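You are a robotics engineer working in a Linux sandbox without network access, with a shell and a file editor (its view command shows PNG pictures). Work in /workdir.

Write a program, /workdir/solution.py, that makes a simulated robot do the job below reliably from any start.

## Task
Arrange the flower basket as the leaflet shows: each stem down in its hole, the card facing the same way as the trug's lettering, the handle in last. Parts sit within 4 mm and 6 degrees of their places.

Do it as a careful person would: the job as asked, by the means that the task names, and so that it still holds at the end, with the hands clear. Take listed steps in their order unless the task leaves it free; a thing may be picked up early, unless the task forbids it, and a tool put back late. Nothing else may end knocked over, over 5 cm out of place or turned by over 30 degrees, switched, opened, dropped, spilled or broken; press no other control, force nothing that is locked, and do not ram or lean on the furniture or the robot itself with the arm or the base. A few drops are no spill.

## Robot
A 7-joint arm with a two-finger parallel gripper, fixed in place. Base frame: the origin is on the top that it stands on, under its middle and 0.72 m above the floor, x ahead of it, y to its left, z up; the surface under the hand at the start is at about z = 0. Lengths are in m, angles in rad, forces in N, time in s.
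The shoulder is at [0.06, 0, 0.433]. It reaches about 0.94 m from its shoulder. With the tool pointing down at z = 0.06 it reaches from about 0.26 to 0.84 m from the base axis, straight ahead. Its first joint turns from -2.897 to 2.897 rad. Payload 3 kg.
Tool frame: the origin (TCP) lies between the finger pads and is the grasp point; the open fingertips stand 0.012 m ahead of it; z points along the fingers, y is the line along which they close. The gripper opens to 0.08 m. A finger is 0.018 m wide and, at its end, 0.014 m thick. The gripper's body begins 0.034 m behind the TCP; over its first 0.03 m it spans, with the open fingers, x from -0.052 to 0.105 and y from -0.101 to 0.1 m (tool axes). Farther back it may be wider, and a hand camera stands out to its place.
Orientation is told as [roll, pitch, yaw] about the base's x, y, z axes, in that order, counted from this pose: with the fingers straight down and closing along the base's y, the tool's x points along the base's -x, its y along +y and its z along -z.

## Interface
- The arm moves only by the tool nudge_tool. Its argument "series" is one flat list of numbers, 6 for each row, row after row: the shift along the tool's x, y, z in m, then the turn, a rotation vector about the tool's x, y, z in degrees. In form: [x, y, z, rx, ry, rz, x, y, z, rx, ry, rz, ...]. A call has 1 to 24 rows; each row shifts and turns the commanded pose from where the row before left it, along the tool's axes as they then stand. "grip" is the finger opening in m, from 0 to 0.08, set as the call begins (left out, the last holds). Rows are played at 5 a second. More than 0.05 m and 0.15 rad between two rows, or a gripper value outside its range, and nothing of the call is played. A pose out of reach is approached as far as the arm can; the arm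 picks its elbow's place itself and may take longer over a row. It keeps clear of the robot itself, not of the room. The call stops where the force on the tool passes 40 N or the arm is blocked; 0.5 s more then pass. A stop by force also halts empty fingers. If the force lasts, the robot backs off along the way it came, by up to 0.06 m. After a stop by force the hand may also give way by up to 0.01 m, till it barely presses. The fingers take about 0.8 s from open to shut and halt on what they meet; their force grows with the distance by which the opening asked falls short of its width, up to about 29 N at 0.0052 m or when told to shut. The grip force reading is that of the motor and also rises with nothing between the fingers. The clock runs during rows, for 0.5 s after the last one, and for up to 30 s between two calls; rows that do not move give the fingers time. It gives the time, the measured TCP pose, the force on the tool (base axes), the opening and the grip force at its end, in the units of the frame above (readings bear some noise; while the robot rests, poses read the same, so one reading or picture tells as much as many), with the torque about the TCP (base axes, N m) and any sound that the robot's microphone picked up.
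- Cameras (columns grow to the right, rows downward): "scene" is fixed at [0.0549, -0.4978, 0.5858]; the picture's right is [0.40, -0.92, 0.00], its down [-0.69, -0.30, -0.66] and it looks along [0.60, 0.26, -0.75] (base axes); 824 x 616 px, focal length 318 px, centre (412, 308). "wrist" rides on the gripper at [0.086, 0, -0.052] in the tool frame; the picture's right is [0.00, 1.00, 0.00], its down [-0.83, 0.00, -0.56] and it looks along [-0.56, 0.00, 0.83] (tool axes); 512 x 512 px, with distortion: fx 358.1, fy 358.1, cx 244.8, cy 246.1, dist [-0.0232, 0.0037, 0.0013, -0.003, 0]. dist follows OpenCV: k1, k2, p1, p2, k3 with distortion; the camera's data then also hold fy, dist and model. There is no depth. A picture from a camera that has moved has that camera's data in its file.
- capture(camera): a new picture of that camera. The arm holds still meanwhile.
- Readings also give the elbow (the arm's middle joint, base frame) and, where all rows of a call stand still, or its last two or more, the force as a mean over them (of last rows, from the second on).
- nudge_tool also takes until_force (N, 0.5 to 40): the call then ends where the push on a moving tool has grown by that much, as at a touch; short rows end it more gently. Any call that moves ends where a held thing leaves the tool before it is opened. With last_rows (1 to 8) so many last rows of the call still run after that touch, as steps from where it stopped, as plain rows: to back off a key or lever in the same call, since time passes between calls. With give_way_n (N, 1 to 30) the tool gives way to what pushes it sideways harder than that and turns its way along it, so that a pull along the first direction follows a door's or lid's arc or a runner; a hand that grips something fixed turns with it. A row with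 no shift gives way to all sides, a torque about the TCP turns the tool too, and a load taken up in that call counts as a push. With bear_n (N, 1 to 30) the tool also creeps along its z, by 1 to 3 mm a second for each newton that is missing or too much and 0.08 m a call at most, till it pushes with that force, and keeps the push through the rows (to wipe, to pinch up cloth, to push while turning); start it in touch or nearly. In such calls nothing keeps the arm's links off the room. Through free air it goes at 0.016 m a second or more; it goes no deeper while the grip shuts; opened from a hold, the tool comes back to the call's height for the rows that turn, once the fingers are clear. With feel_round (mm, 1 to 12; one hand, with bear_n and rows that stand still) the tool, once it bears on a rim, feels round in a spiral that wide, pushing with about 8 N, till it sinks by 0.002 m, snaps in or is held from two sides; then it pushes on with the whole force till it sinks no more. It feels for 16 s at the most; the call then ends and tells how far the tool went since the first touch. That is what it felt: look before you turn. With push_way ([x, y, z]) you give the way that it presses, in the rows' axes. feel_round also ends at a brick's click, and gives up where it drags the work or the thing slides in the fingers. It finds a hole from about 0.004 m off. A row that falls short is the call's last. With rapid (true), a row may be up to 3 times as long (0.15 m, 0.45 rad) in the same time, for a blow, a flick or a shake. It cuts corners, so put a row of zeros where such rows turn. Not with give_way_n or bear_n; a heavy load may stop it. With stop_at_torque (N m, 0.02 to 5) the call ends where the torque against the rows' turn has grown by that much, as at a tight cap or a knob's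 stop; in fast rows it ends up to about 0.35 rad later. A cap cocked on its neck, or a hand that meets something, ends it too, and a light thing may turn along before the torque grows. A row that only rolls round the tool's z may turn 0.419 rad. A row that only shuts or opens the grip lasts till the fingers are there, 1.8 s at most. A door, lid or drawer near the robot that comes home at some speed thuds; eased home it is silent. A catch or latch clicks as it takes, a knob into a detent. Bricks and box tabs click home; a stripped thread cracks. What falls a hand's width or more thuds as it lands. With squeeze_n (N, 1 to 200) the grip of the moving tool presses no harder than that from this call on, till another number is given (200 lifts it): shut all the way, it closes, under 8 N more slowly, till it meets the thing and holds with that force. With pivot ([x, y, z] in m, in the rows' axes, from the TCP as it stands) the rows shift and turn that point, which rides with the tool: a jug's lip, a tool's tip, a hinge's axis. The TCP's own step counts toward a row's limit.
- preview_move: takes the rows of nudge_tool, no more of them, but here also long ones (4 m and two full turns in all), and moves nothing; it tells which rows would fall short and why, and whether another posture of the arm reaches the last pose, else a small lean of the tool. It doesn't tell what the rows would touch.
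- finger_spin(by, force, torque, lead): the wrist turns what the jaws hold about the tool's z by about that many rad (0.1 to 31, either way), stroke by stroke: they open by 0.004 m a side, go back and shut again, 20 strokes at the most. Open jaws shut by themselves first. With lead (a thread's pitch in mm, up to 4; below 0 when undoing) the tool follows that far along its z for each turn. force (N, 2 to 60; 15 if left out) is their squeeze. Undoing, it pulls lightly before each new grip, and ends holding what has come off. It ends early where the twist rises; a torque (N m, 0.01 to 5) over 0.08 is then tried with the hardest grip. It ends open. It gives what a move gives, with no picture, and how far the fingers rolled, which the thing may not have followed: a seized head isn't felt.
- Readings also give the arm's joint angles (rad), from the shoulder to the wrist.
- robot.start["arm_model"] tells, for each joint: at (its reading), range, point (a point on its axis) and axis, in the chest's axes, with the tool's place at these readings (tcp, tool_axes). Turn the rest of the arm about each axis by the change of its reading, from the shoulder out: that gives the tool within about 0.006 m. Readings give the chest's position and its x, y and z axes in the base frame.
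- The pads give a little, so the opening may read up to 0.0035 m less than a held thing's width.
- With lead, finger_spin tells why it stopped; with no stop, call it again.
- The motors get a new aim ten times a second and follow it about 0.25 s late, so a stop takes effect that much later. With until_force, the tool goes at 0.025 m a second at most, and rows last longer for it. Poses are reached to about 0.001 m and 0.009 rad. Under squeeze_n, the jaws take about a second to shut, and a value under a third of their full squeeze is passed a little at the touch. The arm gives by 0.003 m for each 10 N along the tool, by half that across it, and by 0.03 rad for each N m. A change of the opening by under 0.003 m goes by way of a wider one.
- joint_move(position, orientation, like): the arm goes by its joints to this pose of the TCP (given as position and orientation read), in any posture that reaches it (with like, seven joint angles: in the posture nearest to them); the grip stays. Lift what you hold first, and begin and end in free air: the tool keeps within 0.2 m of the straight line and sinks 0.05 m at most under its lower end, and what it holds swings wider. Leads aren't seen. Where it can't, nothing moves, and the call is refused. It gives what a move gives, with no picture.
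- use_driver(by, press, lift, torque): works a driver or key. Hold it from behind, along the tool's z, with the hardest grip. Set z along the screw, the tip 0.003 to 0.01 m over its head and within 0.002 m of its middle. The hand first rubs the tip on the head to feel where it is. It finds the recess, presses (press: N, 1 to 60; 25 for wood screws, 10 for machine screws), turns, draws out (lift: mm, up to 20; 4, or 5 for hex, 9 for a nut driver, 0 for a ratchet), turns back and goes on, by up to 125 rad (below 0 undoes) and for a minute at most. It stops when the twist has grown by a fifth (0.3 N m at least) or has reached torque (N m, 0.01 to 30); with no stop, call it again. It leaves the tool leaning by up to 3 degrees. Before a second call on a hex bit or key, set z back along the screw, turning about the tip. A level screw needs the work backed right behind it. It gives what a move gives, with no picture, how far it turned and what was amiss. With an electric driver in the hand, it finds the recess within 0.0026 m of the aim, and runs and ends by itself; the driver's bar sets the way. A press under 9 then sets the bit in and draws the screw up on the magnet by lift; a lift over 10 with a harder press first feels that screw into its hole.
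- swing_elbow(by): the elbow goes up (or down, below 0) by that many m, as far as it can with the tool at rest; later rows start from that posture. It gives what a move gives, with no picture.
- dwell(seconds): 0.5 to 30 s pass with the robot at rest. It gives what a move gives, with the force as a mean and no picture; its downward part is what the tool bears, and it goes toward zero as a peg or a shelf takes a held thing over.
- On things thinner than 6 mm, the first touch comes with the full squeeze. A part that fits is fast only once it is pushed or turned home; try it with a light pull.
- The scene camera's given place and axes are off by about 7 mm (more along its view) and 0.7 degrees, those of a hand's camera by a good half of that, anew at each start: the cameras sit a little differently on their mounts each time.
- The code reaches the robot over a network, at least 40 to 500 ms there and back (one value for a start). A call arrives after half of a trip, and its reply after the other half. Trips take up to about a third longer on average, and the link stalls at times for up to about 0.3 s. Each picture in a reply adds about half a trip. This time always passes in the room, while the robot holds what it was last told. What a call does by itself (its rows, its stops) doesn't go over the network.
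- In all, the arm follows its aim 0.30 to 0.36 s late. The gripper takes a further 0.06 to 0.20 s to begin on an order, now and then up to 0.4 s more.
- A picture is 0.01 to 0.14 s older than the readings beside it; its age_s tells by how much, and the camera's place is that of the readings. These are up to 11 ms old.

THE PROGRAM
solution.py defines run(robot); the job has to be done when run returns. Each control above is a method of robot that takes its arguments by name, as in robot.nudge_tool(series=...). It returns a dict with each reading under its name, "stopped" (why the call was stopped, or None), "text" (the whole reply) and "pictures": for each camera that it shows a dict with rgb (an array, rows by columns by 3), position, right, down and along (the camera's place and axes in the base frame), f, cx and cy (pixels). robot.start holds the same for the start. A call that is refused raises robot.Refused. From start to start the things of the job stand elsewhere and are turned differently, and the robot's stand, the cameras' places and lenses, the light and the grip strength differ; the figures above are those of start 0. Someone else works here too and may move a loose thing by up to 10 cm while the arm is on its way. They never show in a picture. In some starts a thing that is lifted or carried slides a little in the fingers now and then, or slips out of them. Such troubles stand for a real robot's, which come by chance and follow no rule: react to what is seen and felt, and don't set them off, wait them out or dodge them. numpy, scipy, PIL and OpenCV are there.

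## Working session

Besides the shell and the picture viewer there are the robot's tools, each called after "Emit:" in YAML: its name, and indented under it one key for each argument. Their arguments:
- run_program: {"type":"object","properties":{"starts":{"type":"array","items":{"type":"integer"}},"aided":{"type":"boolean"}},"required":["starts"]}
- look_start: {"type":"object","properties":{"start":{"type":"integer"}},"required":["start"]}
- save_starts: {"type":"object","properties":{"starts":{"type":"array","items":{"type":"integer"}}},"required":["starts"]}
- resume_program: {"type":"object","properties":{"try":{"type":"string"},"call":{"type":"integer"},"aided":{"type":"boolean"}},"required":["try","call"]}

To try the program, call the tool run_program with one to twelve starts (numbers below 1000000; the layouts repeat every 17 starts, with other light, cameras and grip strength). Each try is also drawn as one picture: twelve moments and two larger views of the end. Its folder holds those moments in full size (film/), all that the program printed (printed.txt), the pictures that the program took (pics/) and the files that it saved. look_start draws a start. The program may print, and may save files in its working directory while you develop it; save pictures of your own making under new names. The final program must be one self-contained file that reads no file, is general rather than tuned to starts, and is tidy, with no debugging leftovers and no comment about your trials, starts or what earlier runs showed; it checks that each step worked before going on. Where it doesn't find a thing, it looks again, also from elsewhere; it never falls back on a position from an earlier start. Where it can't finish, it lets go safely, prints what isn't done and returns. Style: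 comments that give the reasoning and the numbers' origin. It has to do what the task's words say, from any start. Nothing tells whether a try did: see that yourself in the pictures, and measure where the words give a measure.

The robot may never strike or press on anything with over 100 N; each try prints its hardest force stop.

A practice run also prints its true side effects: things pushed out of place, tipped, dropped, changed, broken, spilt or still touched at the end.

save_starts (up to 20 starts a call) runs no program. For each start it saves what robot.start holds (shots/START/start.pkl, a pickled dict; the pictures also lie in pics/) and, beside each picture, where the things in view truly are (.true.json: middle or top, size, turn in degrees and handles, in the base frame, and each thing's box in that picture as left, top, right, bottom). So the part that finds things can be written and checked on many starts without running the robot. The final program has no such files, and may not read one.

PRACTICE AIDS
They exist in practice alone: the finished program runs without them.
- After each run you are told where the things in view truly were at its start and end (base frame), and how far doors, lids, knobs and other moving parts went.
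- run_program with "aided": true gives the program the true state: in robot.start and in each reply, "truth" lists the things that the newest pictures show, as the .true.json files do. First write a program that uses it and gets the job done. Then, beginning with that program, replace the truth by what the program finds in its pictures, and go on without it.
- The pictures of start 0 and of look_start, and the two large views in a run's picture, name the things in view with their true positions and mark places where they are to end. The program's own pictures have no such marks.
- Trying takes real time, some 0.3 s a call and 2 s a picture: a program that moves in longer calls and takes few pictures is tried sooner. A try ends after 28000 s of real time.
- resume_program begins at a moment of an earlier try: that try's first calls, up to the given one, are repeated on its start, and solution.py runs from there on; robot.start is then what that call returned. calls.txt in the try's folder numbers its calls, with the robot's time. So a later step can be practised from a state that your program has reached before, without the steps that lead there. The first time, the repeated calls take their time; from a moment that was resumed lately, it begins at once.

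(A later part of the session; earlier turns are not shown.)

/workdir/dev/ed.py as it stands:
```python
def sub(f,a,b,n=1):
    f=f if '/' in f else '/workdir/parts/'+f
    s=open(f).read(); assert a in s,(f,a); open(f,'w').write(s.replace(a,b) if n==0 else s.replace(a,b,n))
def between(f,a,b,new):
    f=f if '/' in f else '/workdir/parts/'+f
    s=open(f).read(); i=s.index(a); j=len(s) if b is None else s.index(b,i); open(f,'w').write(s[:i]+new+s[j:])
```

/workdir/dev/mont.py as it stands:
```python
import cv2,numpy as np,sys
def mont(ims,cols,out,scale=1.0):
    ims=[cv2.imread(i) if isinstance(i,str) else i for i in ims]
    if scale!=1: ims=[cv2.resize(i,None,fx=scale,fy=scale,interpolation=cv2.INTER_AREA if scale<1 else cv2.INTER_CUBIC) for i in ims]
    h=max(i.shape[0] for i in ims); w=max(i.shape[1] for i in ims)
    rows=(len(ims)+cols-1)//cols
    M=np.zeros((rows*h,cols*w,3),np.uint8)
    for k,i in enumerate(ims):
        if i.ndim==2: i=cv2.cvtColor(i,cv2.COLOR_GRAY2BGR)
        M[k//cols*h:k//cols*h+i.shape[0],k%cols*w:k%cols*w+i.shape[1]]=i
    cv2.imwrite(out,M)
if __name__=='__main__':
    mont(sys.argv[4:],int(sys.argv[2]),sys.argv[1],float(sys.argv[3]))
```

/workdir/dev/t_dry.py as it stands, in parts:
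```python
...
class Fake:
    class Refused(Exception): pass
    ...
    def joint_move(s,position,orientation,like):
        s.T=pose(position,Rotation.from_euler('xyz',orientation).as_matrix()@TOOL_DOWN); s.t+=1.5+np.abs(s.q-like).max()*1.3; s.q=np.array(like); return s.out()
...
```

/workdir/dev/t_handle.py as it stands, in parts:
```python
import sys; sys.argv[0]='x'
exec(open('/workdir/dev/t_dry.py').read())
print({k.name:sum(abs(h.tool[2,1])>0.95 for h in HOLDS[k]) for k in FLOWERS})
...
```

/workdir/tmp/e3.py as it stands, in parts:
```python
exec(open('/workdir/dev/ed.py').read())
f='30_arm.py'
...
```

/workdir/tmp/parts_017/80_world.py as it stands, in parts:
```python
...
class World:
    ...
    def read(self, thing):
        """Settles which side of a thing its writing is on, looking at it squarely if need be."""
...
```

```bash
cd /workdir; cat dev/t_dry.py dev/x_log.py dev/x_run.py dev/lg.sh; wc -c dev/x_cache.py; cat dev/lib.py | head -60
```

```text
# kinematic dry run: no pictures, no contacts
exec(open('/workdir/dev/t_map.py').read())
import traceback
exec(open('/workdir/dev/x_run.py').read().split('def _key')[0])
class Fake:
    class Refused(Exception): pass
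    def __init__(s,k):
        s.start=start_of(k); s.chain=Chain(s.start); s.q=np.array(s.start['joint angles']); s.w=0.08; s.t=0; s.calls=0; s.pics=0
        a=Arm(s); s.T=a.tool; s.q=s.chain.solve(s.q[None],s.T[None],10)[0][0]; d=s.start['pictures']['wrist']; s.d=d
        s.mount=inverse(s.T)@pose(d['position'],np.column_stack([d['right'],d['down'],d['along']])); s.expect=0.01
    def out(s,stopped=None):
        s.calls+=1
        return {'position':s.T[:3,3],'orientation':Rotation.from_matrix(s.T[:3,:3]@TOOL_DOWN).as_euler('xyz'),'joint angles':s.q,'grip_width':s.w,'wrist_force':[0,0,0],'stopped':stopped}
    def nudge_tool(s,series,grip=None,**k):
        R=np.reshape(series,(-1,6)); assert 1<=len(R)<=24 and norm(R[:,:3]).max()<=0.05 and np.radians(norm(R[:,3:])).max()<=0.15
        if grip is not None: s.w=grip if grip>0 else s.expect
        s.t+=0.8
        for r in R:
            T=s.T@pose(r[:3],spin(np.radians(r[3:]))); q,ok=s.chain.solve(s.q[None],T[None],8); s.t+=max(0.2,norm(r[:3])/0.025*('until_force' in k))
            if not ok[0]: print('   SHORT',T[:3,3]); return s.out('short')
            s.T,s.q=T,q[0]
        return s.out()
    def joint_move(s,position,orientation,like):
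        s.T=pose(position,Rotation.from_euler('xyz',orientation).as_matrix()@TOOL_DOWN); s.t+=1.5+np.abs(s.q-like).max()*1.3; s.q=np.array(like); return s.out()
    def capture(s,camera):
        F=s.T@s.mount; s.pics+=1; s.t+=0.3
        return {'pictures':{'wrist':dict(s.d,position=F[:3,3],right=F[:3,0],down=F[:3,1],along=F[:3,2])}}
V='-v' in sys.argv
def note(*w):
    if V or w[0] in('LAY ANEW','PLAN','MISHAP'): print('  [%.0f|%.0f]'%(R.t,time.process_time()-T0),*[('<%s %s>'%(x.kind.name,x.anchor.round(3)) if isinstance(x,Thing) else '%.3g'%x if isinstance(x,float) else x) for x in w],flush=True)
World.stays=lambda s,t,p:True
World.confirm=lambda s,t:bool(s.near_views(t))
Hand._gauge=lambda s,*p:bool(s.eyes.snap())
_pick=Hand.pick
def pick(s,thing,hold,move): R.expect=hold.width*0.8; return _pick(s,thing,hold,move)
Hand.pick=pick
if __name__=='__main__' and 't_dry' in sys.argv[0]:
  for k in [a for a in sys.argv[1:] if a[0]!='-']:
    w=pw(RUNS[int(k)]); R=Fake(int(k)); T0=time.process_time(); job=Job(R); job.world.things=w.things; job.world.walls=w.walls; job.world.unseen=0.08
    print('LAYOUT',k)
    try: job.build()
    except Exception: traceback.print_exc()
    print('END',k,'undone',len(job.basket.undone()),'t %.0f cpu %.0f calls %d pics %d'%(R.t,time.process_time()-T0,R.calls,R.pics),flush=True)


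# ---- development only ----
import pickle as _pickle, time as _time, traceback as _tb
np.set_printoptions(suppress=True,precision=4,linewidth=200)
_LOG=open('log.txt','w'); _S=dict(t=0.0,truth=[],calls=0,pics=[],cap=1750)
_MID={'trug':(0,0,.025),'brick':(0,0,.029),'flower board':(0,0,.017),'handle board':(0,0,.018),'leaflet':(0,.0965,.133),'handle':(0,0,.101),'card':(0,0,.037),'red rose':(0,0,.036),'pink rose':(0,0,.036),'daisy':(0,0,.054),'sunflower':(0,0,.071),'lavender':(0,0,.0725)}
_KEY={'handle':'cane','red rose':'red ch','pink rose':'pink ch','daisy':'daisy','sunflower':'sunfl','lavender':'lavender'}
def _vs(th):
    n=th.kind.name; c=carry(th.frame,_MID[n]); L=[t for t in _S['truth'] if _KEY.get(n,n) in t['name']]
    s='<%s %s z%s'%(n,np.round(c,3),np.round(th.frame[:3,2],2))
    if L:
        t=min(L,key=lambda t:norm(c-t['centre'])); e=1000*(c-t['centre'])
        s+=' err%s'%np.round(e,1) if norm(e)<40 else ' FALSE?'
        s+=' dtilt%.0f'%(np.degrees(np.arccos(np.clip(th.frame[2,2],-1,1)))-t.get('tilt',0))
        if n in('trug','brick','card','handle','leaflet') or 'board' in n: s+=' dyaw%.1f'%((np.degrees(yaw_of(th.frame))-t['yaw']+180)%360-180)
    return s+'>'
def note(*words):
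    def f(w):
        if isinstance(w,Thing): return _vs(w)
        if isinstance(w,(float,np.floating)): return '%.3g'%w
        return str(w)
    print('[%d|%.0f|%.0f]'%(_S['calls'],_S['t'],_time.process_time()),*map(f,words),file=_LOG,flush=True)
class _Spy:
    def __init__(s,robot): s.r=robot; s.Refused=robot.Refused; s.start=robot.start; s._take(robot.start)
    def _take(s,o):
        _S['t']=o.get('time',_S['t']) or _S['t']
        new=o.get('truth') or []
        names=[t['name'] for t in new]
        old=[u for u in _S['truth'] if u['name'] not in names or ('chenille' in u['name'] and 'sunfl' not in u['name'] and names.count(u['name'])<2 and all(t['name']!=u['name'] or norm(np.subtract(t['centre'],u['centre']))>0.004 for t in new))]
        _S['truth']=list(new)+old[:40]
    def __getattr__(s,name):
        def call(**k):
            _S['calls']+=1
            if _S['t']>_S['cap'] or _time.process_time()>1500: _S['cap']+=40; raise Trouble('dev cap')
            try: o=getattr(s.r,name)(**k)
            except s.r.Refused as e:
                note('REFUSED',name,str(e)[:150],{a:np.round(b,3) for a,b in k.items() if a!='series'}); raise
            s._take(o)
            if name=='joint_move' and np.abs(np.subtract(o['joint angles'],k['like'])).max()>0.15: note('  POSTURE off',np.round(np.subtract(o['joint angles'],k['like']),2))
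            if o.get('stopped'): note('  stopped',name,str(o['stopped'])[:90],o.get('wrist_force'))
            if o.get('sound') or 'thud' in o.get('text',''): note('  SOUND',[l for l in o.get('text','').split('\n') if 'thud' in l or 'sound' in l])
            return o
        return call
_snap=Eyes.shoot
def _snap2(self):
    p=_snap(self); p.call=_S['calls']; _S['pics'].append(dict(call=p.call,tool=self.arm.tool,width=self.arm.width,joints=self.arm.joints,truth=_S['truth'],held=self.held)); return p
Eyes.shoot=_snap2
def _dump(world,name):
    _pickle.dump(dict(things=[(t.kind.name,t.frame) for t in world.things],walls=tuple(world.walls),error=world.eyes.wrist.error,balance=world.eyes.wrist.balance,pics=_S['pics'],truth=_S['truth'],joints=world.arm.joints,call=_S['calls']),open(name,'wb'))

def nm(h):
    H=h.tool; lean=np.degrees(np.arccos(np.clip(-H[2,2],-1,1)))*(1 if H[2,0]<1e-6 else -1)
    return ('rim' if abs(H[2,1])>0.95 else '%d'%round(lean))+'/w%.0f/z%.0f/o%.0f%s'%(1000*h.width,1000*h.point[2],1000*h.opening,'R'*h.rough)
def _key(start): return '%.4f %.4f %.3f'%(start['position'][0],start['position'][1],start['pictures']['wrist']['f'])
def run(robot):
    robot=_Spy(robot); job=Job(robot); world=job.world
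    try:
        C=_pickle.loads(_CACHE).get(_key(robot.start)) if '_CACHE' in globals() else None
        if C:
            K={k.name:k for k in (*PARTS,TRUG,RACK,BOARD,LEAFLET)}
            world.things=[Thing(K[n],np.array(f)) for n,f in C['things']]; world.walls=Shape([(np.array(a),np.array(b)) for a,b in C['walls']]); world.unseen=0.08
            job.eyes.wrist.error=np.array(C['error']); job.eyes.wrist.balance=np.array(C['balance'])
        else:
            world.survey(); _dump(world,'world.pkl')
        for t in world.things: note('START',t)
        job.build()
    except Exception as e: note(_tb.format_exc()); print('EXC',repr(e)[:100])
    try: job.finish()
    except Exception as e: note(_tb.format_exc()); print('EXC2',repr(e)[:100])
    for t in world.things: note('FINAL',t)
    note('cpu',_time.process_time())
    print('undone',len(job.basket.undone()) if world.all_of(TRUG) else 12,'cpu %.0f'%_time.process_time(),'calls',_S['calls'])
    _dump(world,'end.pkl')
#!/bin/bash
# condensed log
grep -v "START\|FINAL\|guesses\|sweep\|gauge other" runs/$1/log.txt | sed -E 's/ z\[[^]]*\]//g; s/(stays) <[^>]*> /\1 /; s/(gauge) <[^>]*> /\1 /; s/  +/ /g; s/; the commanded po//; s/stopped nudge_tool stopped in/stop/; s/the force on the tool changed by as much as was asked/touch/' | cut -c1-${2:-200}
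174410 dev/x_cache.py
import glob,pickle,json,sys,os,time
sys.path.insert(0,'/workdir/dev')
from mont import mont
for f in sorted(glob.glob('/workdir/parts/*.py')): exec(compile(open(f).read(),f,'exec'))
np.set_printoptions(suppress=True,linewidth=200,precision=4)
def blank_fingers(picture, tool, width):
    for middle, half, _ in zip(*hand_boxes(width, body=False)): picture.blank(carry(tool, corners(middle - half, middle + half)))
def start_of(i): return pickle.load(open(f'/workdir/shots/{i}/start.pkl','rb'))
DATA={int(d.split('start')[1].split('/')[0]):d for d in sorted(glob.glob('/workdir/runs/00[89]_start*/data.pkl'))}
def load(i):
    S=pickle.load(open(DATA[i],'rb')); w=Camera(); pics=[]; T=[]
    for s in S:
        s['data']['rgb']=cv2.imdecode(s['data']['rgb'],1)
        if s['cam']=='wrist':
            p=Picture(s['data'],w); p.tool=s['tool']; p.width=s['width']; p.tag=s['tag']; p.joints=s['joints']; blank_fingers(p,p.tool,p.width); pics.append(p)
        for t in s['truth']:
            if not any(t['name']==u['name'] and norm(np.subtract(t['centre'],u['centre']))<0.004 for u in T): T.append(t)
    return pics,T
def tframe(T,name):
    t=[t for t in T if name in t['name']][0]; return flat_pose(*t['centre'][:2],np.radians(t['yaw']),t['foot_top_z'][0])
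def bgr(p): return np.ascontiguousarray(p.rgb[...,::-1])
def crop(im,c,r,z=1):
    M=np.array([[z,0,r*z-c[0]*z],[0,z,r*z-c[1]*z]],float); return cv2.warpAffine(im,M,(int(2*r*z),int(2*r*z)),flags=cv2.INTER_CUBIC)
def cload(i):
    pics,T=load(i); pics[0].camera.error=pickle.load(open('/workdir/dev/cal.pkl','rb'))[i]; return pics,T
def rect(p,frame,u,v,xr,yr,res,grid=0.01,gain=1.0):
    """plane through frame's origin spanned by local axes u,v"""
    X,Y=np.meshgrid(np.arange(xr[0],xr[1],res),np.arange(yr[1],yr[0],-res))
    P=carry(frame,X[...,None]*np.array(u,float)+Y[...,None]*np.array(v,float))
    im=cv2.remap(bgr(p),p.pixels(P).astype(np.float32),None,cv2.INTER_CUBIC)
    im=np.clip(im*gain,0,255).astype(np.uint8)
    if grid:
        for x in np.arange(np.ceil(xr[0]/grid),xr[1]/grid):
            c=int(round((x*grid-xr[0])/res)); cv2.line(im,(c,0),(c,5),(0,255,255))
            if x%2==0: cv2.putText(im,'%d'%round(x*grid*1000),(c-10,15),0,0.3,(0,255,255))
            for y in np.arange(np.ceil(yr[0]/grid),yr[1]/grid):
                r=int(round((yr[1]-y*grid)/res)); im[min(r,im.shape[0]-1),min(c,im.shape[1]-1)]=(0,255,255)
        for y in np.arange(np.ceil(yr[0]/grid),yr[1]/grid):
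            r=int(round((yr[1]-y*grid)/res)); cv2.line(im,(0,r),(5,r),(0,255,255))
            if y%2==0: cv2.putText(im,'%d'%round(y*grid*1000),(6,r+3),0,0.3,(0,255,255))
    return im
KN={'trug':TRUG,'brick':BRICK,'flower board':RACK,'handle board':BOARD,'leaflet':LEAFLET,'cane':HANDLE,'card':CARD,'red':RED_ROSE,'pink':PINK_ROSE,'daisy':DAISY,'sunfl':SUNFLOWER,'laven':LAVENDER}
MID={'trug':(0,0,.025),'brick':(0,0,.029),'flower board':(0,0,.017),'handle board':(0,0,.018),'leaflet':(0,.0965,.133),'cane':(0,0,.101),'card':(0,0,.037),'red':(0,0,.036),'pink':(0,0,.036),'daisy':(0,0,.054),'sunfl':(0,0,.071),'laven':(0,0,.0725)}
def terr(T,n,th):
    c=carry(th.frame,MID[n]); L=[t for t in T if n in t['name'] or ('board' in n and 'board' in t['name'])]
    if not L: return None,None
    t=min(L,key=lambda t:norm(c-t['centre'])); return c-t['centre'],t
PAL={'blue':(255,100,0),'green':(0,200,0),'wood':(40,90,140),'yellow':(0,255,255),'purple':(255,0,160),'pink':(200,150,255),'red':(0,0,255),'pale':(255,255,255)}
def maskim(p):
    im=np.zeros(p.rgb.shape,np.float32)
    for k,c in PAL.items():
        m=p.mask(k)[...,None]/255.; im=im*(1-m)+m*np.array(c)
    return (im*(p.clear[...,None]>0)).astype(np.uint8)
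def draw(im,p,th,col=(0,255,255)):
    pts,_,_=outline(th.kind.parts,th.frame,p)
    for x,y in p.pixels(pts):
        if 0<=x<im.shape[1]-1 and 0<=y<im.shape[0]-1: im[int(round(y)),int(round(x))]=col
    return im
KINDS={k.name:k for k in KN.values()}
def rload(d,name='world.pkl'):
```

```bash
cd /workdir; export OMP_NUM_THREADS=1; python3 - <<'E'
exec(open('/workdir/dev/ed.py').read())
sub('/workdir/dev/t_dry.py',"    def joint_move(s,position,orientation,like):\n","    def joint_move(s,position,orientation,like):\n        if '-r' in sys.argv and (max(s.q[3],like[3])>2.62 or min(s.T[2,3],position[2])<0.12 or RNG.random()<0.05): print('   REFUSE',s.q.round(2),np.round(like,2)); raise s.Refused('x')\n")
sub('/workdir/dev/t_dry.py',"class Fake:","RNG=np.random.default_rng(1)\nclass Fake:")
sub('/workdir/dev/t_dry.py',"if V or w[0] in('LAY ANEW','PLAN','MISHAP')","if V or w[0] in('LAY ANEW','MISHAP','no route')")
E
(timeout 560 python3 -W ignore dev/t_dry.py -r 2 7 3 > tmp/dA.txt 2>&1 &) ; timeout 560 python3 -W ignore dev/t_dry.py -r 9 10 6 > tmp/dB.txt 2>&1; sleep 5; cut -c1-170 tmp/dA.txt | tail -40; cut -c1-170 tmp/dB.txt | tail -40
```

```text
  [488|100] LAY ANEW <daisy [0.2   0.205 0.02 ]> rim/w13/z102/o29R 2.6
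   REFUSE [ 0.93 -0.03 -0.26  2.47 -0.31  1.07 -3.16] [ 0.99  0.86 -0.01  1.27  0.07  1.13  0.37]
   REFUSE [ 0.74  0.01 -0.46  2.46  0.22  1.05 -3.12] [ 1.31 -0.07 -0.06  2.68 -0.47  1.24  1.37]
   REFUSE [ 0.89  0.11 -0.48  2.35  0.02  1.18 -2.49] [ 1.29 -0.25 -0.03  2.64 -0.43  1.44  1.29]
   REFUSE [ 1.19 -0.02  0.01  2.66 -0.5   1.2   1.36] [ 0.41  0.04 -0.    2.25 -0.03  1.33 -2.46]
END 2 undone 0 t 794 cpu 180 calls 316 pics 76
LAYOUT 7
   REFUSE [ 1.04  0.21 -0.14  2.58 -0.55  0.89  1.13] [-1.15 -0.22  0.6   2.67 -1.55  0.25  1.33]
  [103|29] LAY ANEW <pink rose [0.164 0.114 0.011]> 110/w4/z14/o21R 2.74
   REFUSE [ 2.14  0.96 -0.34  1.76 -0.63  0.84 -0.72] [-0.19 -0.36  0.27  2.68  0.94  1.23 -2.3 ]
  [185|42] LAY ANEW <pink rose [0.232 0.321 0.015]> -90/w30/z63/o46 1.3
   REFUSE [1.59 1.14 0.01 1.24 0.01 1.54 0.02] [ 0.19  0.39  0.58  2.08 -0.73  1.45 -3.54]
  [316|60] LAY ANEW <red rose [0.246 0.51  0.023]> rim/w26/z59/o42R 2.29
   REFUSE [ 1.84  0.58 -0.53  2.24 -0.69  0.37 -1.09] [1.45 0.68 0.16 2.11 0.27 0.51 0.81]
   REFUSE [ 1.35  0.48 -0.06  2.24  1.3   0.82  1.46] [ 1.81  1.15 -0.06  1.22 -0.18  1.52 -0.25]
   REFUSE [ 1.72  1.03  0.03  1.47 -0.27  1.41 -0.2 ] [ 0.17  0.37  0.7   2.24 -0.87  1.34 -3.54]
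  [445|78] LAY ANEW <daisy [0.242 0.153 0.02 ]> 75/w4/z72/o21 1.84
   SHORT [0.2515 0.1742 0.1481]
   REFUSE [-0.58 -0.63  1.42  2.25  0.87  1.12  1.85] [ 1.5   0.09 -0.19  2.7   0.66  0.57  1.77]
   REFUSE [-0.37 -0.51  1.23  2.35  0.77  1.32  1.5 ] [ 1.39  0.26 -0.19  2.69  1.39  0.5   1.86]
   REFUSE [ 1.2   1.11  0.46  1.43 -0.4   1.49  0.23] [ 0.44 -0.01  0.02  2.42  0.12  1.33 -3.01]
   REFUSE [ 0.38  0.22  0.94  2.69 -2.07  0.96 -0.75] [ 0.4  -0.02  0.48  2.56 -0.98  1.26 -1.88]
   REFUSE [-0.64 -0.22  0.04  2.66  0.35  0.83  0.96] [ 0.66 -0.82  0.05  2.66 -0.13  1.51 -0.66]
END 7 undone 0 t 764 cpu 155 calls 301 pics 73
LAYOUT 3
   SHORT [ 0.2791 -0.0445  0.2561]
  [127|42] LAY ANEW <pink rose [0.414 0.494 0.015]> -90/w4/z14/o20R 0.695
   REFUSE [ 1.43  0.34  0.08  2.52  0.1   0.02 -2.16] [ 1.6   1.31 -0.02  0.91  0.03  1.71  0.01]
   REFUSE [ 1.84  1.17 -0.35  1.27  0.31  1.56 -0.14] [ 1.    0.23  0.68  2.41 -0.78  1.25 -3.53]
  [205|58] LAY ANEW <pink rose [0.217 0.701 0.023]> -75/w4/z14/o20R 0.606
   REFUSE [ 1.46  0.31  0.1   2.3  -0.51  0.89 -3.07] [ 1.3   1.05  0.07  1.38  0.31  0.69 -1.63]
   REFUSE [ 1.94  0.36 -0.36  2.5  -0.43 -0.03 -2.  ] [ 1.69  0.37 -0.04  2.44 -0.94  0.05 -3.21]
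   REFUSE [ 1.47  1.26  0.    1.09  0.    0.52 -3.14] [ 1.51  0.24  0.48  2.54 -0.91  1.64 -3.38]
  [328|82] LAY ANEW <red rose [0.274 0.475 0.015]> -105/w4/z34/o21 1.97
   REFUSE [ 1.43  0.57 -0.19  2.14 -0.17  0.62 -0.71] [1.47 0.96 0.11 1.59 0.29 0.63 1.29]
   REFUSE [ 2.06  1.17 -0.33  1.33 -0.52  1.   -0.9 ] [ 0.74  0.48  0.13  1.65  0.2   1.76 -2.82]
  [406|93] LAY ANEW <daisy [0.186 0.248 0.02 ]> -103/w40/z102/o51R 1.4
   REFUSE [ 0.85  0.52 -0.03  1.91  0.24  1.09 -3.11] [ 2.48  0.22 -1.27  2.65  0.15  0.8  -0.4 ]
   REFUSE [1.2  1.23 0.21 1.14 0.61 1.1  0.92] [ 1.2   0.34  0.11  2.15  0.27  1.21 -2.79]
  [488|106] LAY ANEW <daisy [0.136 0.506 0.02 ]> rim/w13/z102/o29R 2.06
   REFUSE [ 0.9   0.22 -0.11  2.49 -0.41  1.02  1.61] [ 0.71  1.14 -0.22  1.26 -0.36  0.7   1.66]
   REFUSE [ 0.69  0.89 -0.21  1.37 -0.36  0.82  1.57] [ 1.52  1.24 -0.76  1.46  0.44  0.84  1.7 ]
  [261|59] LAY ANEW <red rose [0.571 0.14  0.023]> 90/w4/z14/o20R 0.717
   REFUSE [ 0.43  0.34 -0.24  2.3   0.16  0.52 -1.71] [ 0.76  0.83  0.    1.61  0.    0.71 -1.85]
   REFUSE [ 0.13  0.08 -0.48  2.64  0.23  0.87 -2.43] [ 1.34  0.69 -0.32  1.81 -0.71  1.07 -0.81]
  [382|75] LAY ANEW <daisy [0.806 0.142 0.021]> -105/w40/z102/o56R 0.897
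   REFUSE [ 0.03  0.8   0.33  1.37 -0.81  1.   -1.47] [ 0.37  0.86  0.49  2.06  0.6  -0.01  1.61]
   REFUSE [ 0.72  1.2   0.37  1.2  -0.73  1.56 -0.27] [ 0.15 -0.13  0.1   2.56  0.01  1.33 -3.16]
   REFUSE [-0.89  0.09  0.87  2.35  0.01  1.15 -3.27] [0.73 0.98 0.02 1.53 0.08 1.39 0.09]
   REFUSE [ 0.49  0.92  0.29  1.73 -0.13  1.29  0.24] [ 0.06 -0.3   0.09  2.63  0.26  1.39 -2.86]
   REFUSE [-0.19 -0.04  0.49  2.61  0.01  1.04  0.5 ] [-1.34 -0.09  0.04  2.7   0.7   0.84  0.71]
   REFUSE [ 0.67 -0.03  0.07  2.62 -0.43  1.13  1.55] [-0.3  -0.12  0.04  2.49  0.22  1.29 -1.31]
END 9 undone 0 t 668 cpu 149 calls 274 pics 69
LAYOUT 10
   REFUSE [ 2.08  0.71 -1.09  2.32  0.26  0.74  1.01] [ 0.86 -0.53 -0.1   2.62 -0.52  0.92  0.11]
  [90|21] LAY ANEW <pink rose [0.321 0.41  0.015]> 90/w4/z34/o20 0.704
  [165|31] LAY ANEW <pink rose [0.411 0.181 0.015]> 90/w4/z34/o20 0.777
   REFUSE [ 0.09  1.13 -0.03  1.26  0.07  1.54  0.03] [-0.11  0.12  0.37  2.52  1.08  0.87 -2.45]
  [245|44] LAY ANEW <red rose [0.284 0.398 0.023]> -105/w4/z34/o20 0.792
   REFUSE [ 0.12  0.44  0.01  2.34  0.37  0.18 -0.78] [-0.23  1.23  0.17  1.12  0.45  1.34  0.69]
  [326|54] LAY ANEW <red rose [0.276 0.348 0.023]> -75/w4/z34/o20 0.965
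   REFUSE [ 1.04  0.42 -0.8   2.62 -0.67 -0.16 -3.07] [ 0.15  0.7  -0.02  2.03  0.08  0.67  0.06]
  [460|71] LAY ANEW <daisy [-0.02   0.267  0.021]> rim/w13/z102/o29R 2.09
   REFUSE [ 0.21  1.12 -0.    1.25 -0.18  1.35 -0.22] [ 0.14  0.43 -0.01  1.96  0.28  1.5  -2.88]
   REFUSE [ 0.78  0.77 -0.07  1.41 -0.36  1.51 -2.02] [ 0.39 -0.08  0.38  2.69 -1.4   0.33 -3.24]
   REFUSE [ 0.31  0.71  0.04  1.43  0.11  1.55 -1.89] [ 0.87 -0.14  0.06  2.56 -0.8   0.9   1.02]
END 10 undone 0 t 772 cpu 142 calls 318 pics 75
LAYOUT 6
   SHORT [ 0.3742 -0.0192  0.1594]
   REFUSE [ 2.41  0.92 -2.52  2.7   0.46  1.21  0.39] [ 2.03  0.46 -2.04  2.57  0.49  0.79  0.46]
   SHORT [ 0.3742 -0.0192  0.1594]
  [241|69] LAY ANEW <pink rose [0.478 0.139 0.023]> 75/w4/z14/o20R 0.599
   REFUSE [ 0.39  0.79  0.44  2.15 -0.51  1.14  0.22] [ 0.03  0.27  0.03  2.23  0.03  1.43 -3.1 ]
  [312|82] LAY ANEW <pink rose [0.359 0.038 0.015]> 90/w4/z34/o20 0.924
   REFUSE [-0.41  0.39  0.41  2.31 -0.43  0.95 -1.91] [ 0.15  0.18 -0.12  2.43 -0.41  0.83 -0.87]
  [437|104] LAY ANEW <red rose [0.473 0.232 0.015]> 90/w30/z63/o46 0.53
   REFUSE [ 0.02  0.71  0.34  2.3  -0.94  0.27 -3.08] [ 0.93  0.77 -0.11  1.99  0.2   0.39 -0.9 ]
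   REFUSE [-0.37 -0.11 -0.03  2.67  0.18  0.82 -1.89] [ 0.78  0.1  -0.09  2.55 -0.53  1.35  1.14]
   REFUSE [-1.05 -0.11 -0.03  2.56 -0.22  1.45 -1.75] [-0.41 -0.08  0.03  2.24  0.33  1.7  -1.18]
END 6 undone 0 t 822 cpu 177 calls 340 pics 75
```

```bash
cd /workdir; sed -n 60,140p dev/lib.py; dev/lg.sh 017_start40 200 | head -60
```

```text
def rload(d,name='world.pkl'):
    d=d if '/' in d else '/workdir/runs/'+d
    W=pickle.load(open(d+'/'+name,'rb')); cam=Camera(); cam.error=W['error']; cam.balance=W['balance']; pics=[]
    files=sorted(glob.glob(d+'/pics/*_wrist.png'),key=lambda f:int(os.path.basename(f).split('_')[0]))
    for m,f in zip(W['pics'],files[1:]):
        j=json.load(open(f[:-3]+'json')); j['rgb']=cv2.imread(f)[...,::-1]
        p=Picture(j,cam); p.__dict__.update(m); blank_fingers(p,p.tool,p.width); pics.append(p)
    W['things']=[Thing(KINDS[n],f) for n,f in W['things']]
    return pics,W
def zoom(p,th,size=250,margin=1.25,mask=False,gain=1.0,col=(0,255,255),pts=None):
    px=p.pixels(th.points if pts is None else pts); c=(px.min(0)+px.max(0))/2; r=min(max((px.max(0)-px.min(0)).max()/2*margin,15),300); z=size/2/r
    M=np.array([[z,0,size/2-c[0]*z],[0,z,size/2-c[1]*z]]); im=cv2.warpAffine(maskim(p) if mask else np.clip(bgr(p)*gain,0,255).astype(np.uint8),M,(size,size),flags=cv2.INTER_CUBIC)
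    q=p.pixels(outline(th.kind.parts,th.frame,p)[0])@M[:,:2].T+M[:,2]
    for x,y in q: cv2.circle(im,(int(round(x)),int(round(y))),0,col,-1)
    cv2.putText(im,str(getattr(p,'call','')),(2,12),0,0.4,(255,255,255))
    return im
class FakeEyes: pass
def rworld(run,name='world.pkl'):
    pics,W=rload(run,name); st=start_of(int(run.split('start')[1])%17)
    class R: start=st
    arm=Arm(R); arm.joints=W['joints']; arm.tool=arm.aim=arm.chain.forward(arm.joints[None])[0]
    e=FakeEyes(); e.pictures=pics; w=World(arm,e); w.things=W['things']; w.walls=Shape(*W['walls']); w.truth=W['truth']; w.unseen=0.08
    return w
def wpics(run,name='end.pkl'):
    """pictures by call number"""
    d='/workdir/runs/'+run; W=pickle.load(open(d+'/'+name,'rb')); cam=Camera(); cam.error=W['error']; cam.balance=W['balance']; out={}
    files=sorted(glob.glob(d+'/pics/*_wrist.png'),key=lambda f:int(os.path.basename(f).split('_')[0]))[1:]
    js=[json.load(open(f[:-3]+'json')) for f in files]; i=0
    for m in W['pics']:
        eye=carry(m['tool'],(0.086,0,-0.052))
        while i<len(files) and norm(eye-js[i]['position'])>0.004: i+=1
        if i==len(files): break
        j=dict(js[i]); j['rgb']=cv2.imread(files[i])[...,::-1]; i+=1
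        p=Picture(j,cam); p.__dict__.update(m); blank_fingers(p,p.tool,p.width); out[m['call']]=p
    W['things']=[Thing(KINDS[n],f) for n,f in W['things']]
    return out,W
def held_thing(p,kind):
    src=np.concatenate([q.points for q in kind.parts]); dst=carry(p.tool,np.concatenate(p.held))
    R,_=Rotation.align_vectors(dst-dst.mean(0),src-src.mean(0)); R=R.as_matrix(); return Thing(kind,pose(dst.mean(0)-R@src.mean(0),R))
def topmap(things,c,r=0.3,size=500,walls=None,extra=()):
    im=np.full((size,size,3),60,np.uint8); s=size/2/r
    P=lambda p:(np.column_stack([size/2-(p[:,1]-c[1])*s,size/2-(p[:,0]-c[0])*s])).round().astype(np.int32)
    COL={'trug':(200,120,40),'brick':(40,160,40),'red rose':(0,0,255),'pink rose':(200,150,255),'daisy':(255,255,255),'sunflower':(0,230,255),'lavender':(255,60,170),'handle':(60,140,200),'card':(220,220,220),'leaflet':(180,180,180)}
    items=[(STAND,(110,110,110))]+([(walls,(30,30,90))] if walls else [])+[(t.shape(),COL.get(t.kind.name,(70,110,150))) for t in sorted(things,key=lambda t:t.kind not in CARRIERS)]+[(e,(0,255,0)) for e in extra]
    for sh,col in items:
        for f,h in sh.boxes:
            H=cv2.convexHull(P(carry(f,corners(-h,h))))
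            if col!=(0,255,0): cv2.fillConvexPoly(im,H,col)
            cv2.polylines(im,[H],True,(0,0,0) if col!=(0,255,0) else col,1)
        for b,p in zip(sh.balls,P(sh.balls[:,:3])): cv2.circle(im,tuple(map(int,p)),max(int(b[3]*s),1),col,-1)
    return im
def handshape(tool,opening):
    m,h,_=hand_boxes(opening); return Shape(list(zip(tool@pose(m),h)))
[9|9|4] big <trug [ 0.39 -0.037 0.025] err[ 1.6 -3.2 -0. ] dtilt0 dyaw179.9> 0.906 0.445 0.433
[9|9|4] big <flower board [0.64 0.17 0.017] err[ 1.4 -3.2 -0. ] dtilt0 dyaw179.0> <flower board [ 0.102 -0.224 0.017] FALSE? dtilt0 dyaw-179.2> 0.83 0.669
[9|9|5] big <leaflet [ 0.675 -0.135 0.133] err[ 1.1 -5. -0. ] dtilt0 dyaw0.1> 0.852
[22|33|7] calibrated <trug [ 0.388 -0.035 0.025] err[-0.5 -0.7 -0. ] dtilt0 dyaw-179.7> 0.951 [ 0.0006 -0.0025 -0.0035] [-0.0028 0.0036 -0.007 ]
[33|52|11] settle <handle [ 0.154 -0.27 0.109] err[ 0.4 -0.1 0. ] dtilt0 dyaw0.4> 2 0.734 0.649 [0.53 0.58 0.58]
[38|61|13] settle <card [ 0.121 -0.237 0.045] err[ 0.3 -0.9 -0. ] dtilt-1 dyaw-1.5> 2 0.141 0.348 [ 0.07 0.11 -0.15 0.15 -0.05]
[51|85|16] settle <brick [ 0.461 -0.111 0.029] err[-0.5 -0.4 0. ] dtilt0 dyaw0.0> 2 0.857 0.905 [0.76 0.76 0.82 0.29 0.24 0.82 0.29 0.22]
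[53|90|17] settle <card [0.677 0.348 0.006] FALSE? dtilt83 dyaw-39.7> 2 0.375 0.11 [-0.11 -0.09 -0.07]
[57|97|19] settle <card [ 0.5 -0.201 0.074] FALSE? dtilt89 dyaw89.4> 2 0.423 0.277 [-0.01 0.07]
[62|106|20] settle <card [ 0.597 -0.038 0.019] FALSE? dtilt66 dyaw144.5> 2 0.121 0.0773 [-0.2]
[62|106|22] settle <sunflower [0.556 0.029 0.015] err[ 0.1 -0. 0.5] dtilt-0> 2 0.652 0.839 [0.66 0.65 0.75 0.73 0.55]
[62|106|24] settle <daisy [0.757 0.288 0.016] err[-0.5 -0.1 -0.4] dtilt-0> 2 0.707 0.888 [0.73 0.71 0.13 0.52 0.81 0.49 0.81]
[62|106|25] settle <daisy [0.713 0.35 0.012] err[-0.3 -0.1 0. ] dtilt0> 2 0.593 0.913 [0.7 0.72 0.08 0.81 0.54 0.81 0.57]
[65|116|27] settle <red rose [0.542 0.317 0.015] err[-0.1 0.1 0. ] dtilt-0> 2 0.725 0.981 [0.85 0.38 0.07 0.71 0.91 0.71 0.91]
[67|119|29] settle <red rose [0.484 0.255 0.015] err[-0.3 -0.1 -0. ] dtilt0> 2 0.655 0.905 [ 0.73 0.75 -0.02 0.74 0.82 0.22 0.73 0.82]
[67|119|30] settle <pink rose [0.458 0.154 0.023] err[-0.1 -0.6 0. ] dtilt0> 2 0.689 0.857 [0.75 0.7 0.31 0.77 0.77]
[69|125|32] settle <pink rose [0.341 0.056 0.015] err[-0.4 -0.8 0. ] dtilt-0> 2 0.756 0.833 [0.59 0.74 0.13 0.54 0.41 0.71 0.76]
[74|135|35] settle <lavender [0.652 0.084 0.08 ] err[ 0.5 -1. -0.5] dtilt-1> 2 0.658 0.747 [0.52 0.52 0.18 0.58 0.58]
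[77|140|36] settle <lavender [0.728 0.151 0.08 ] err[ 0.8 -0.7 -0.5] dtilt-0> 2 0.673 0.749 [0.51 0.53 0. 0.57 0.58]
[86|156|40] settle <card [0.772 0.041 0.075] FALSE? dtilt11 dyaw156.8> 2 0.522 0.274 [ 0.09 0.08 -0.09 -0.01 0.02]
[90|165|41] settle <card [ 0.495 -0.211 0.06 ] FALSE? dtilt69 dyaw75.5> 2 0.445 0.165 [0.01]
[97|178|43] settle <card [ 0.012 -0.122 0.035] FALSE? dtilt17 dyaw-43.3> 2 0.394 0.427 [-0.22 0.21 -0.19 -0.11 -0.13]
[99|181|44] settle <card [ 0.109 -0.359 0.092] FALSE? dtilt45 dyaw82.9> 2 0.384 0.115 [-0.11]
[104|190|46] settle <card [ 0.129 -0.058 0.104] FALSE? dtilt71 dyaw-163.9> 2 0.0254 0 [-0.29]
[107|200|47] POSTURE off [-0.23 -0. 0.22 -0. 0.01 0. -0.01]
[129|243|52] POSTURE off [-0.28 0. 0.29 -0. -0.01 0. 0.01]
[130|246|52] POSTURE off [-0.22 0.01 0.22 0. -0.01 -0.01 0.01]
[131|246|54] settle <card [0.772 0.041 0.075] FALSE? dtilt11 dyaw156.8> 2 0.522 0.274 [ 0.09 0.08 -0.09 -0.01 0.02]
[138|260|57] settle <card [ 0.121 -0.237 0.045] err[-0.1 -0.6 -0. ] dtilt-2 dyaw-152.8> 2 0.0663 0 [-0.13 -0.16 -0.1 0.09]
[138|260|57] settle <card [ 0.075 -0.111 0.109] FALSE? dtilt92 dyaw-16.2> 2 0.256 0.152 [-0.1]
[138|260|74] PLAN brick in the trug 0.623 <brick [ 0.461 -0.111 0.029] err[-0.5 -0.4 0. ] dtilt0 dyaw0.0> 0/w54/z54/o80
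[142|283|74] stays <brick [ 0.461 -0.111 0.029] err[-0.5 -0.4 0. ] dtilt0 dyaw0.1> 1 0.89 1 0.00014
[144|288|74] reached <brick [ 0.461 -0.111 0.029] err[-0.5 -0.4 0. ] dtilt0 dyaw0.1> [ 0.6 -0.3 0.1] [ 0. -0.6 -0.7]
[145|290|74] gripped 0.0536 0.054
[150|303|77] gauge rigid 1.28 0.94
[150|303|77] gauge <brick [ 0.413 -0.009 0.112] err[0.4 0.1 0. ] dtilt0 dyaw0.2> [0. 0.1 0.3] [-0.2 0.2 0.1] 0.0536
[152|305|78] stays <trug [ 0.388 -0.035 0.025] err[-0.5 -0.7 -0. ] dtilt0 dyaw0.3> 2 0 0 0
[154|307|78] above <brick [ 0.388 -0.035 0.084] err[-0.1 -0.7 -0.2] dtilt-1 dyaw0.2>
[156|314|78] felt <brick [ 0.388 -0.035 0.041] err[ 0.6 0.2 -0.1] dtilt0 dyaw0.1> [-0.1 -0.2] depth 38.1 of 0.038 [-0.8 0. 1.2] False False
[163|330|81] stays <trug [ 0.388 -0.035 0.025] err[-0.4 -0.5 -0. ] dtilt0 dyaw0.3> 2 0.874 0.841 0.00022
[163|330|81] stays <brick [ 0.388 -0.035 0.041] err[0.5 0.3 0. ] dtilt0 dyaw0.2> 2 0.832 0.564 0.000276
[163|330|81] stays <brick [ 0.387 -0.035 0.041] err[0.5 0.3 0. ] dtilt0 dyaw0.2> 2 0.838 0.564 8.88e-05
[163|330|81] MISHAP no card was found
[168|337|82] stays <trug [ 0.387 -0.035 0.025] err[-0.7 -0.5 -0. ] dtilt0 dyaw0.3> 2 0.973 1 0.000301
[168|337|82] stays <brick [ 0.387 -0.035 0.041] err[-0. 0.5 0. ] dtilt0 dyaw0.1> 2 0.862 0.565 0.000465
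[168|337|82] stays <sunflower [0.556 0.029 0.015] err[-0.2 -0.3 0.5] dtilt-0> 2 0.853 1 0.000961
[168|337|83] stays <pink rose [0.458 0.154 0.023] err[-0.2 -0.7 0. ] dtilt-0> 2 0.829 1 0.00017
[168|337|83] stays <pink rose [0.34 0.056 0.015] err[-0.7 -1. 0. ] dtilt-0> 2 0.958 1 0.000547
[172|344|84] settle <card [ 0.537 -0.141 0.091] FALSE? dtilt53 dyaw177.0> 2 0.398 0.374 [-0.1 0.15 -0.01 0.09]
[176|352|87] settle <card [ 0.675 -0.215 -0.001] FALSE? dtilt83 dyaw-85.1> 2 0.248 0 [0.01 0.05]
[182|365|89] settle <card [ 0.553 -0.309 0.019] FALSE? dtilt58 dyaw111.4> 2 0.0268 0 [-0.23]
[186|372|90] settle <card [ 0.534 -0.273 0.054] FALSE? dtilt64 dyaw112.5> 2 0.056 0.0217 [-0.12]
[187|376|91] POSTURE off [-0.18 -0. 0.18 0. 0.01 -0. -0.01]
[196|391|96] settle <card [ 0.673 -0.054 0.11 ] FALSE? dtilt89 dyaw-110.1> 2 0.33 0.121 [-0.13 -0.11]
[203|405|98] settle <card [ 0.121 -0.237 0.045] err[ 0.3 -1. -0. ] dtilt-1 dyaw-165.1> 2 0.205 0.262 [-0.29 0.09 0.09]
[208|416|101] settle <card [ 0.675 -0.073 0.089] FALSE? dtilt63 dyaw35.8> 2 0.0543 0.224 [-0.03]
[214|425|102] settle <card [ 0.121 -0.237 0.045] err[-0.1 -0.6 -0. ] dtilt-2 dyaw13.0> 2 0.0663 0 [-0.23 -0.11 0.09]
[214|425|102] settle <card [ 0.686 -0.004 0.045] FALSE? dtilt89 dyaw45.3> 2 0.207 0.0419 [-0.18]
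[220|437|105] POSTURE off [-0.16 -0. 0.17 -0. 0.01 0. -0. ]
[241|480|110] POSTURE off [-0.2 -0. 0.2 0. -0.02 -0.01 0.01]
```

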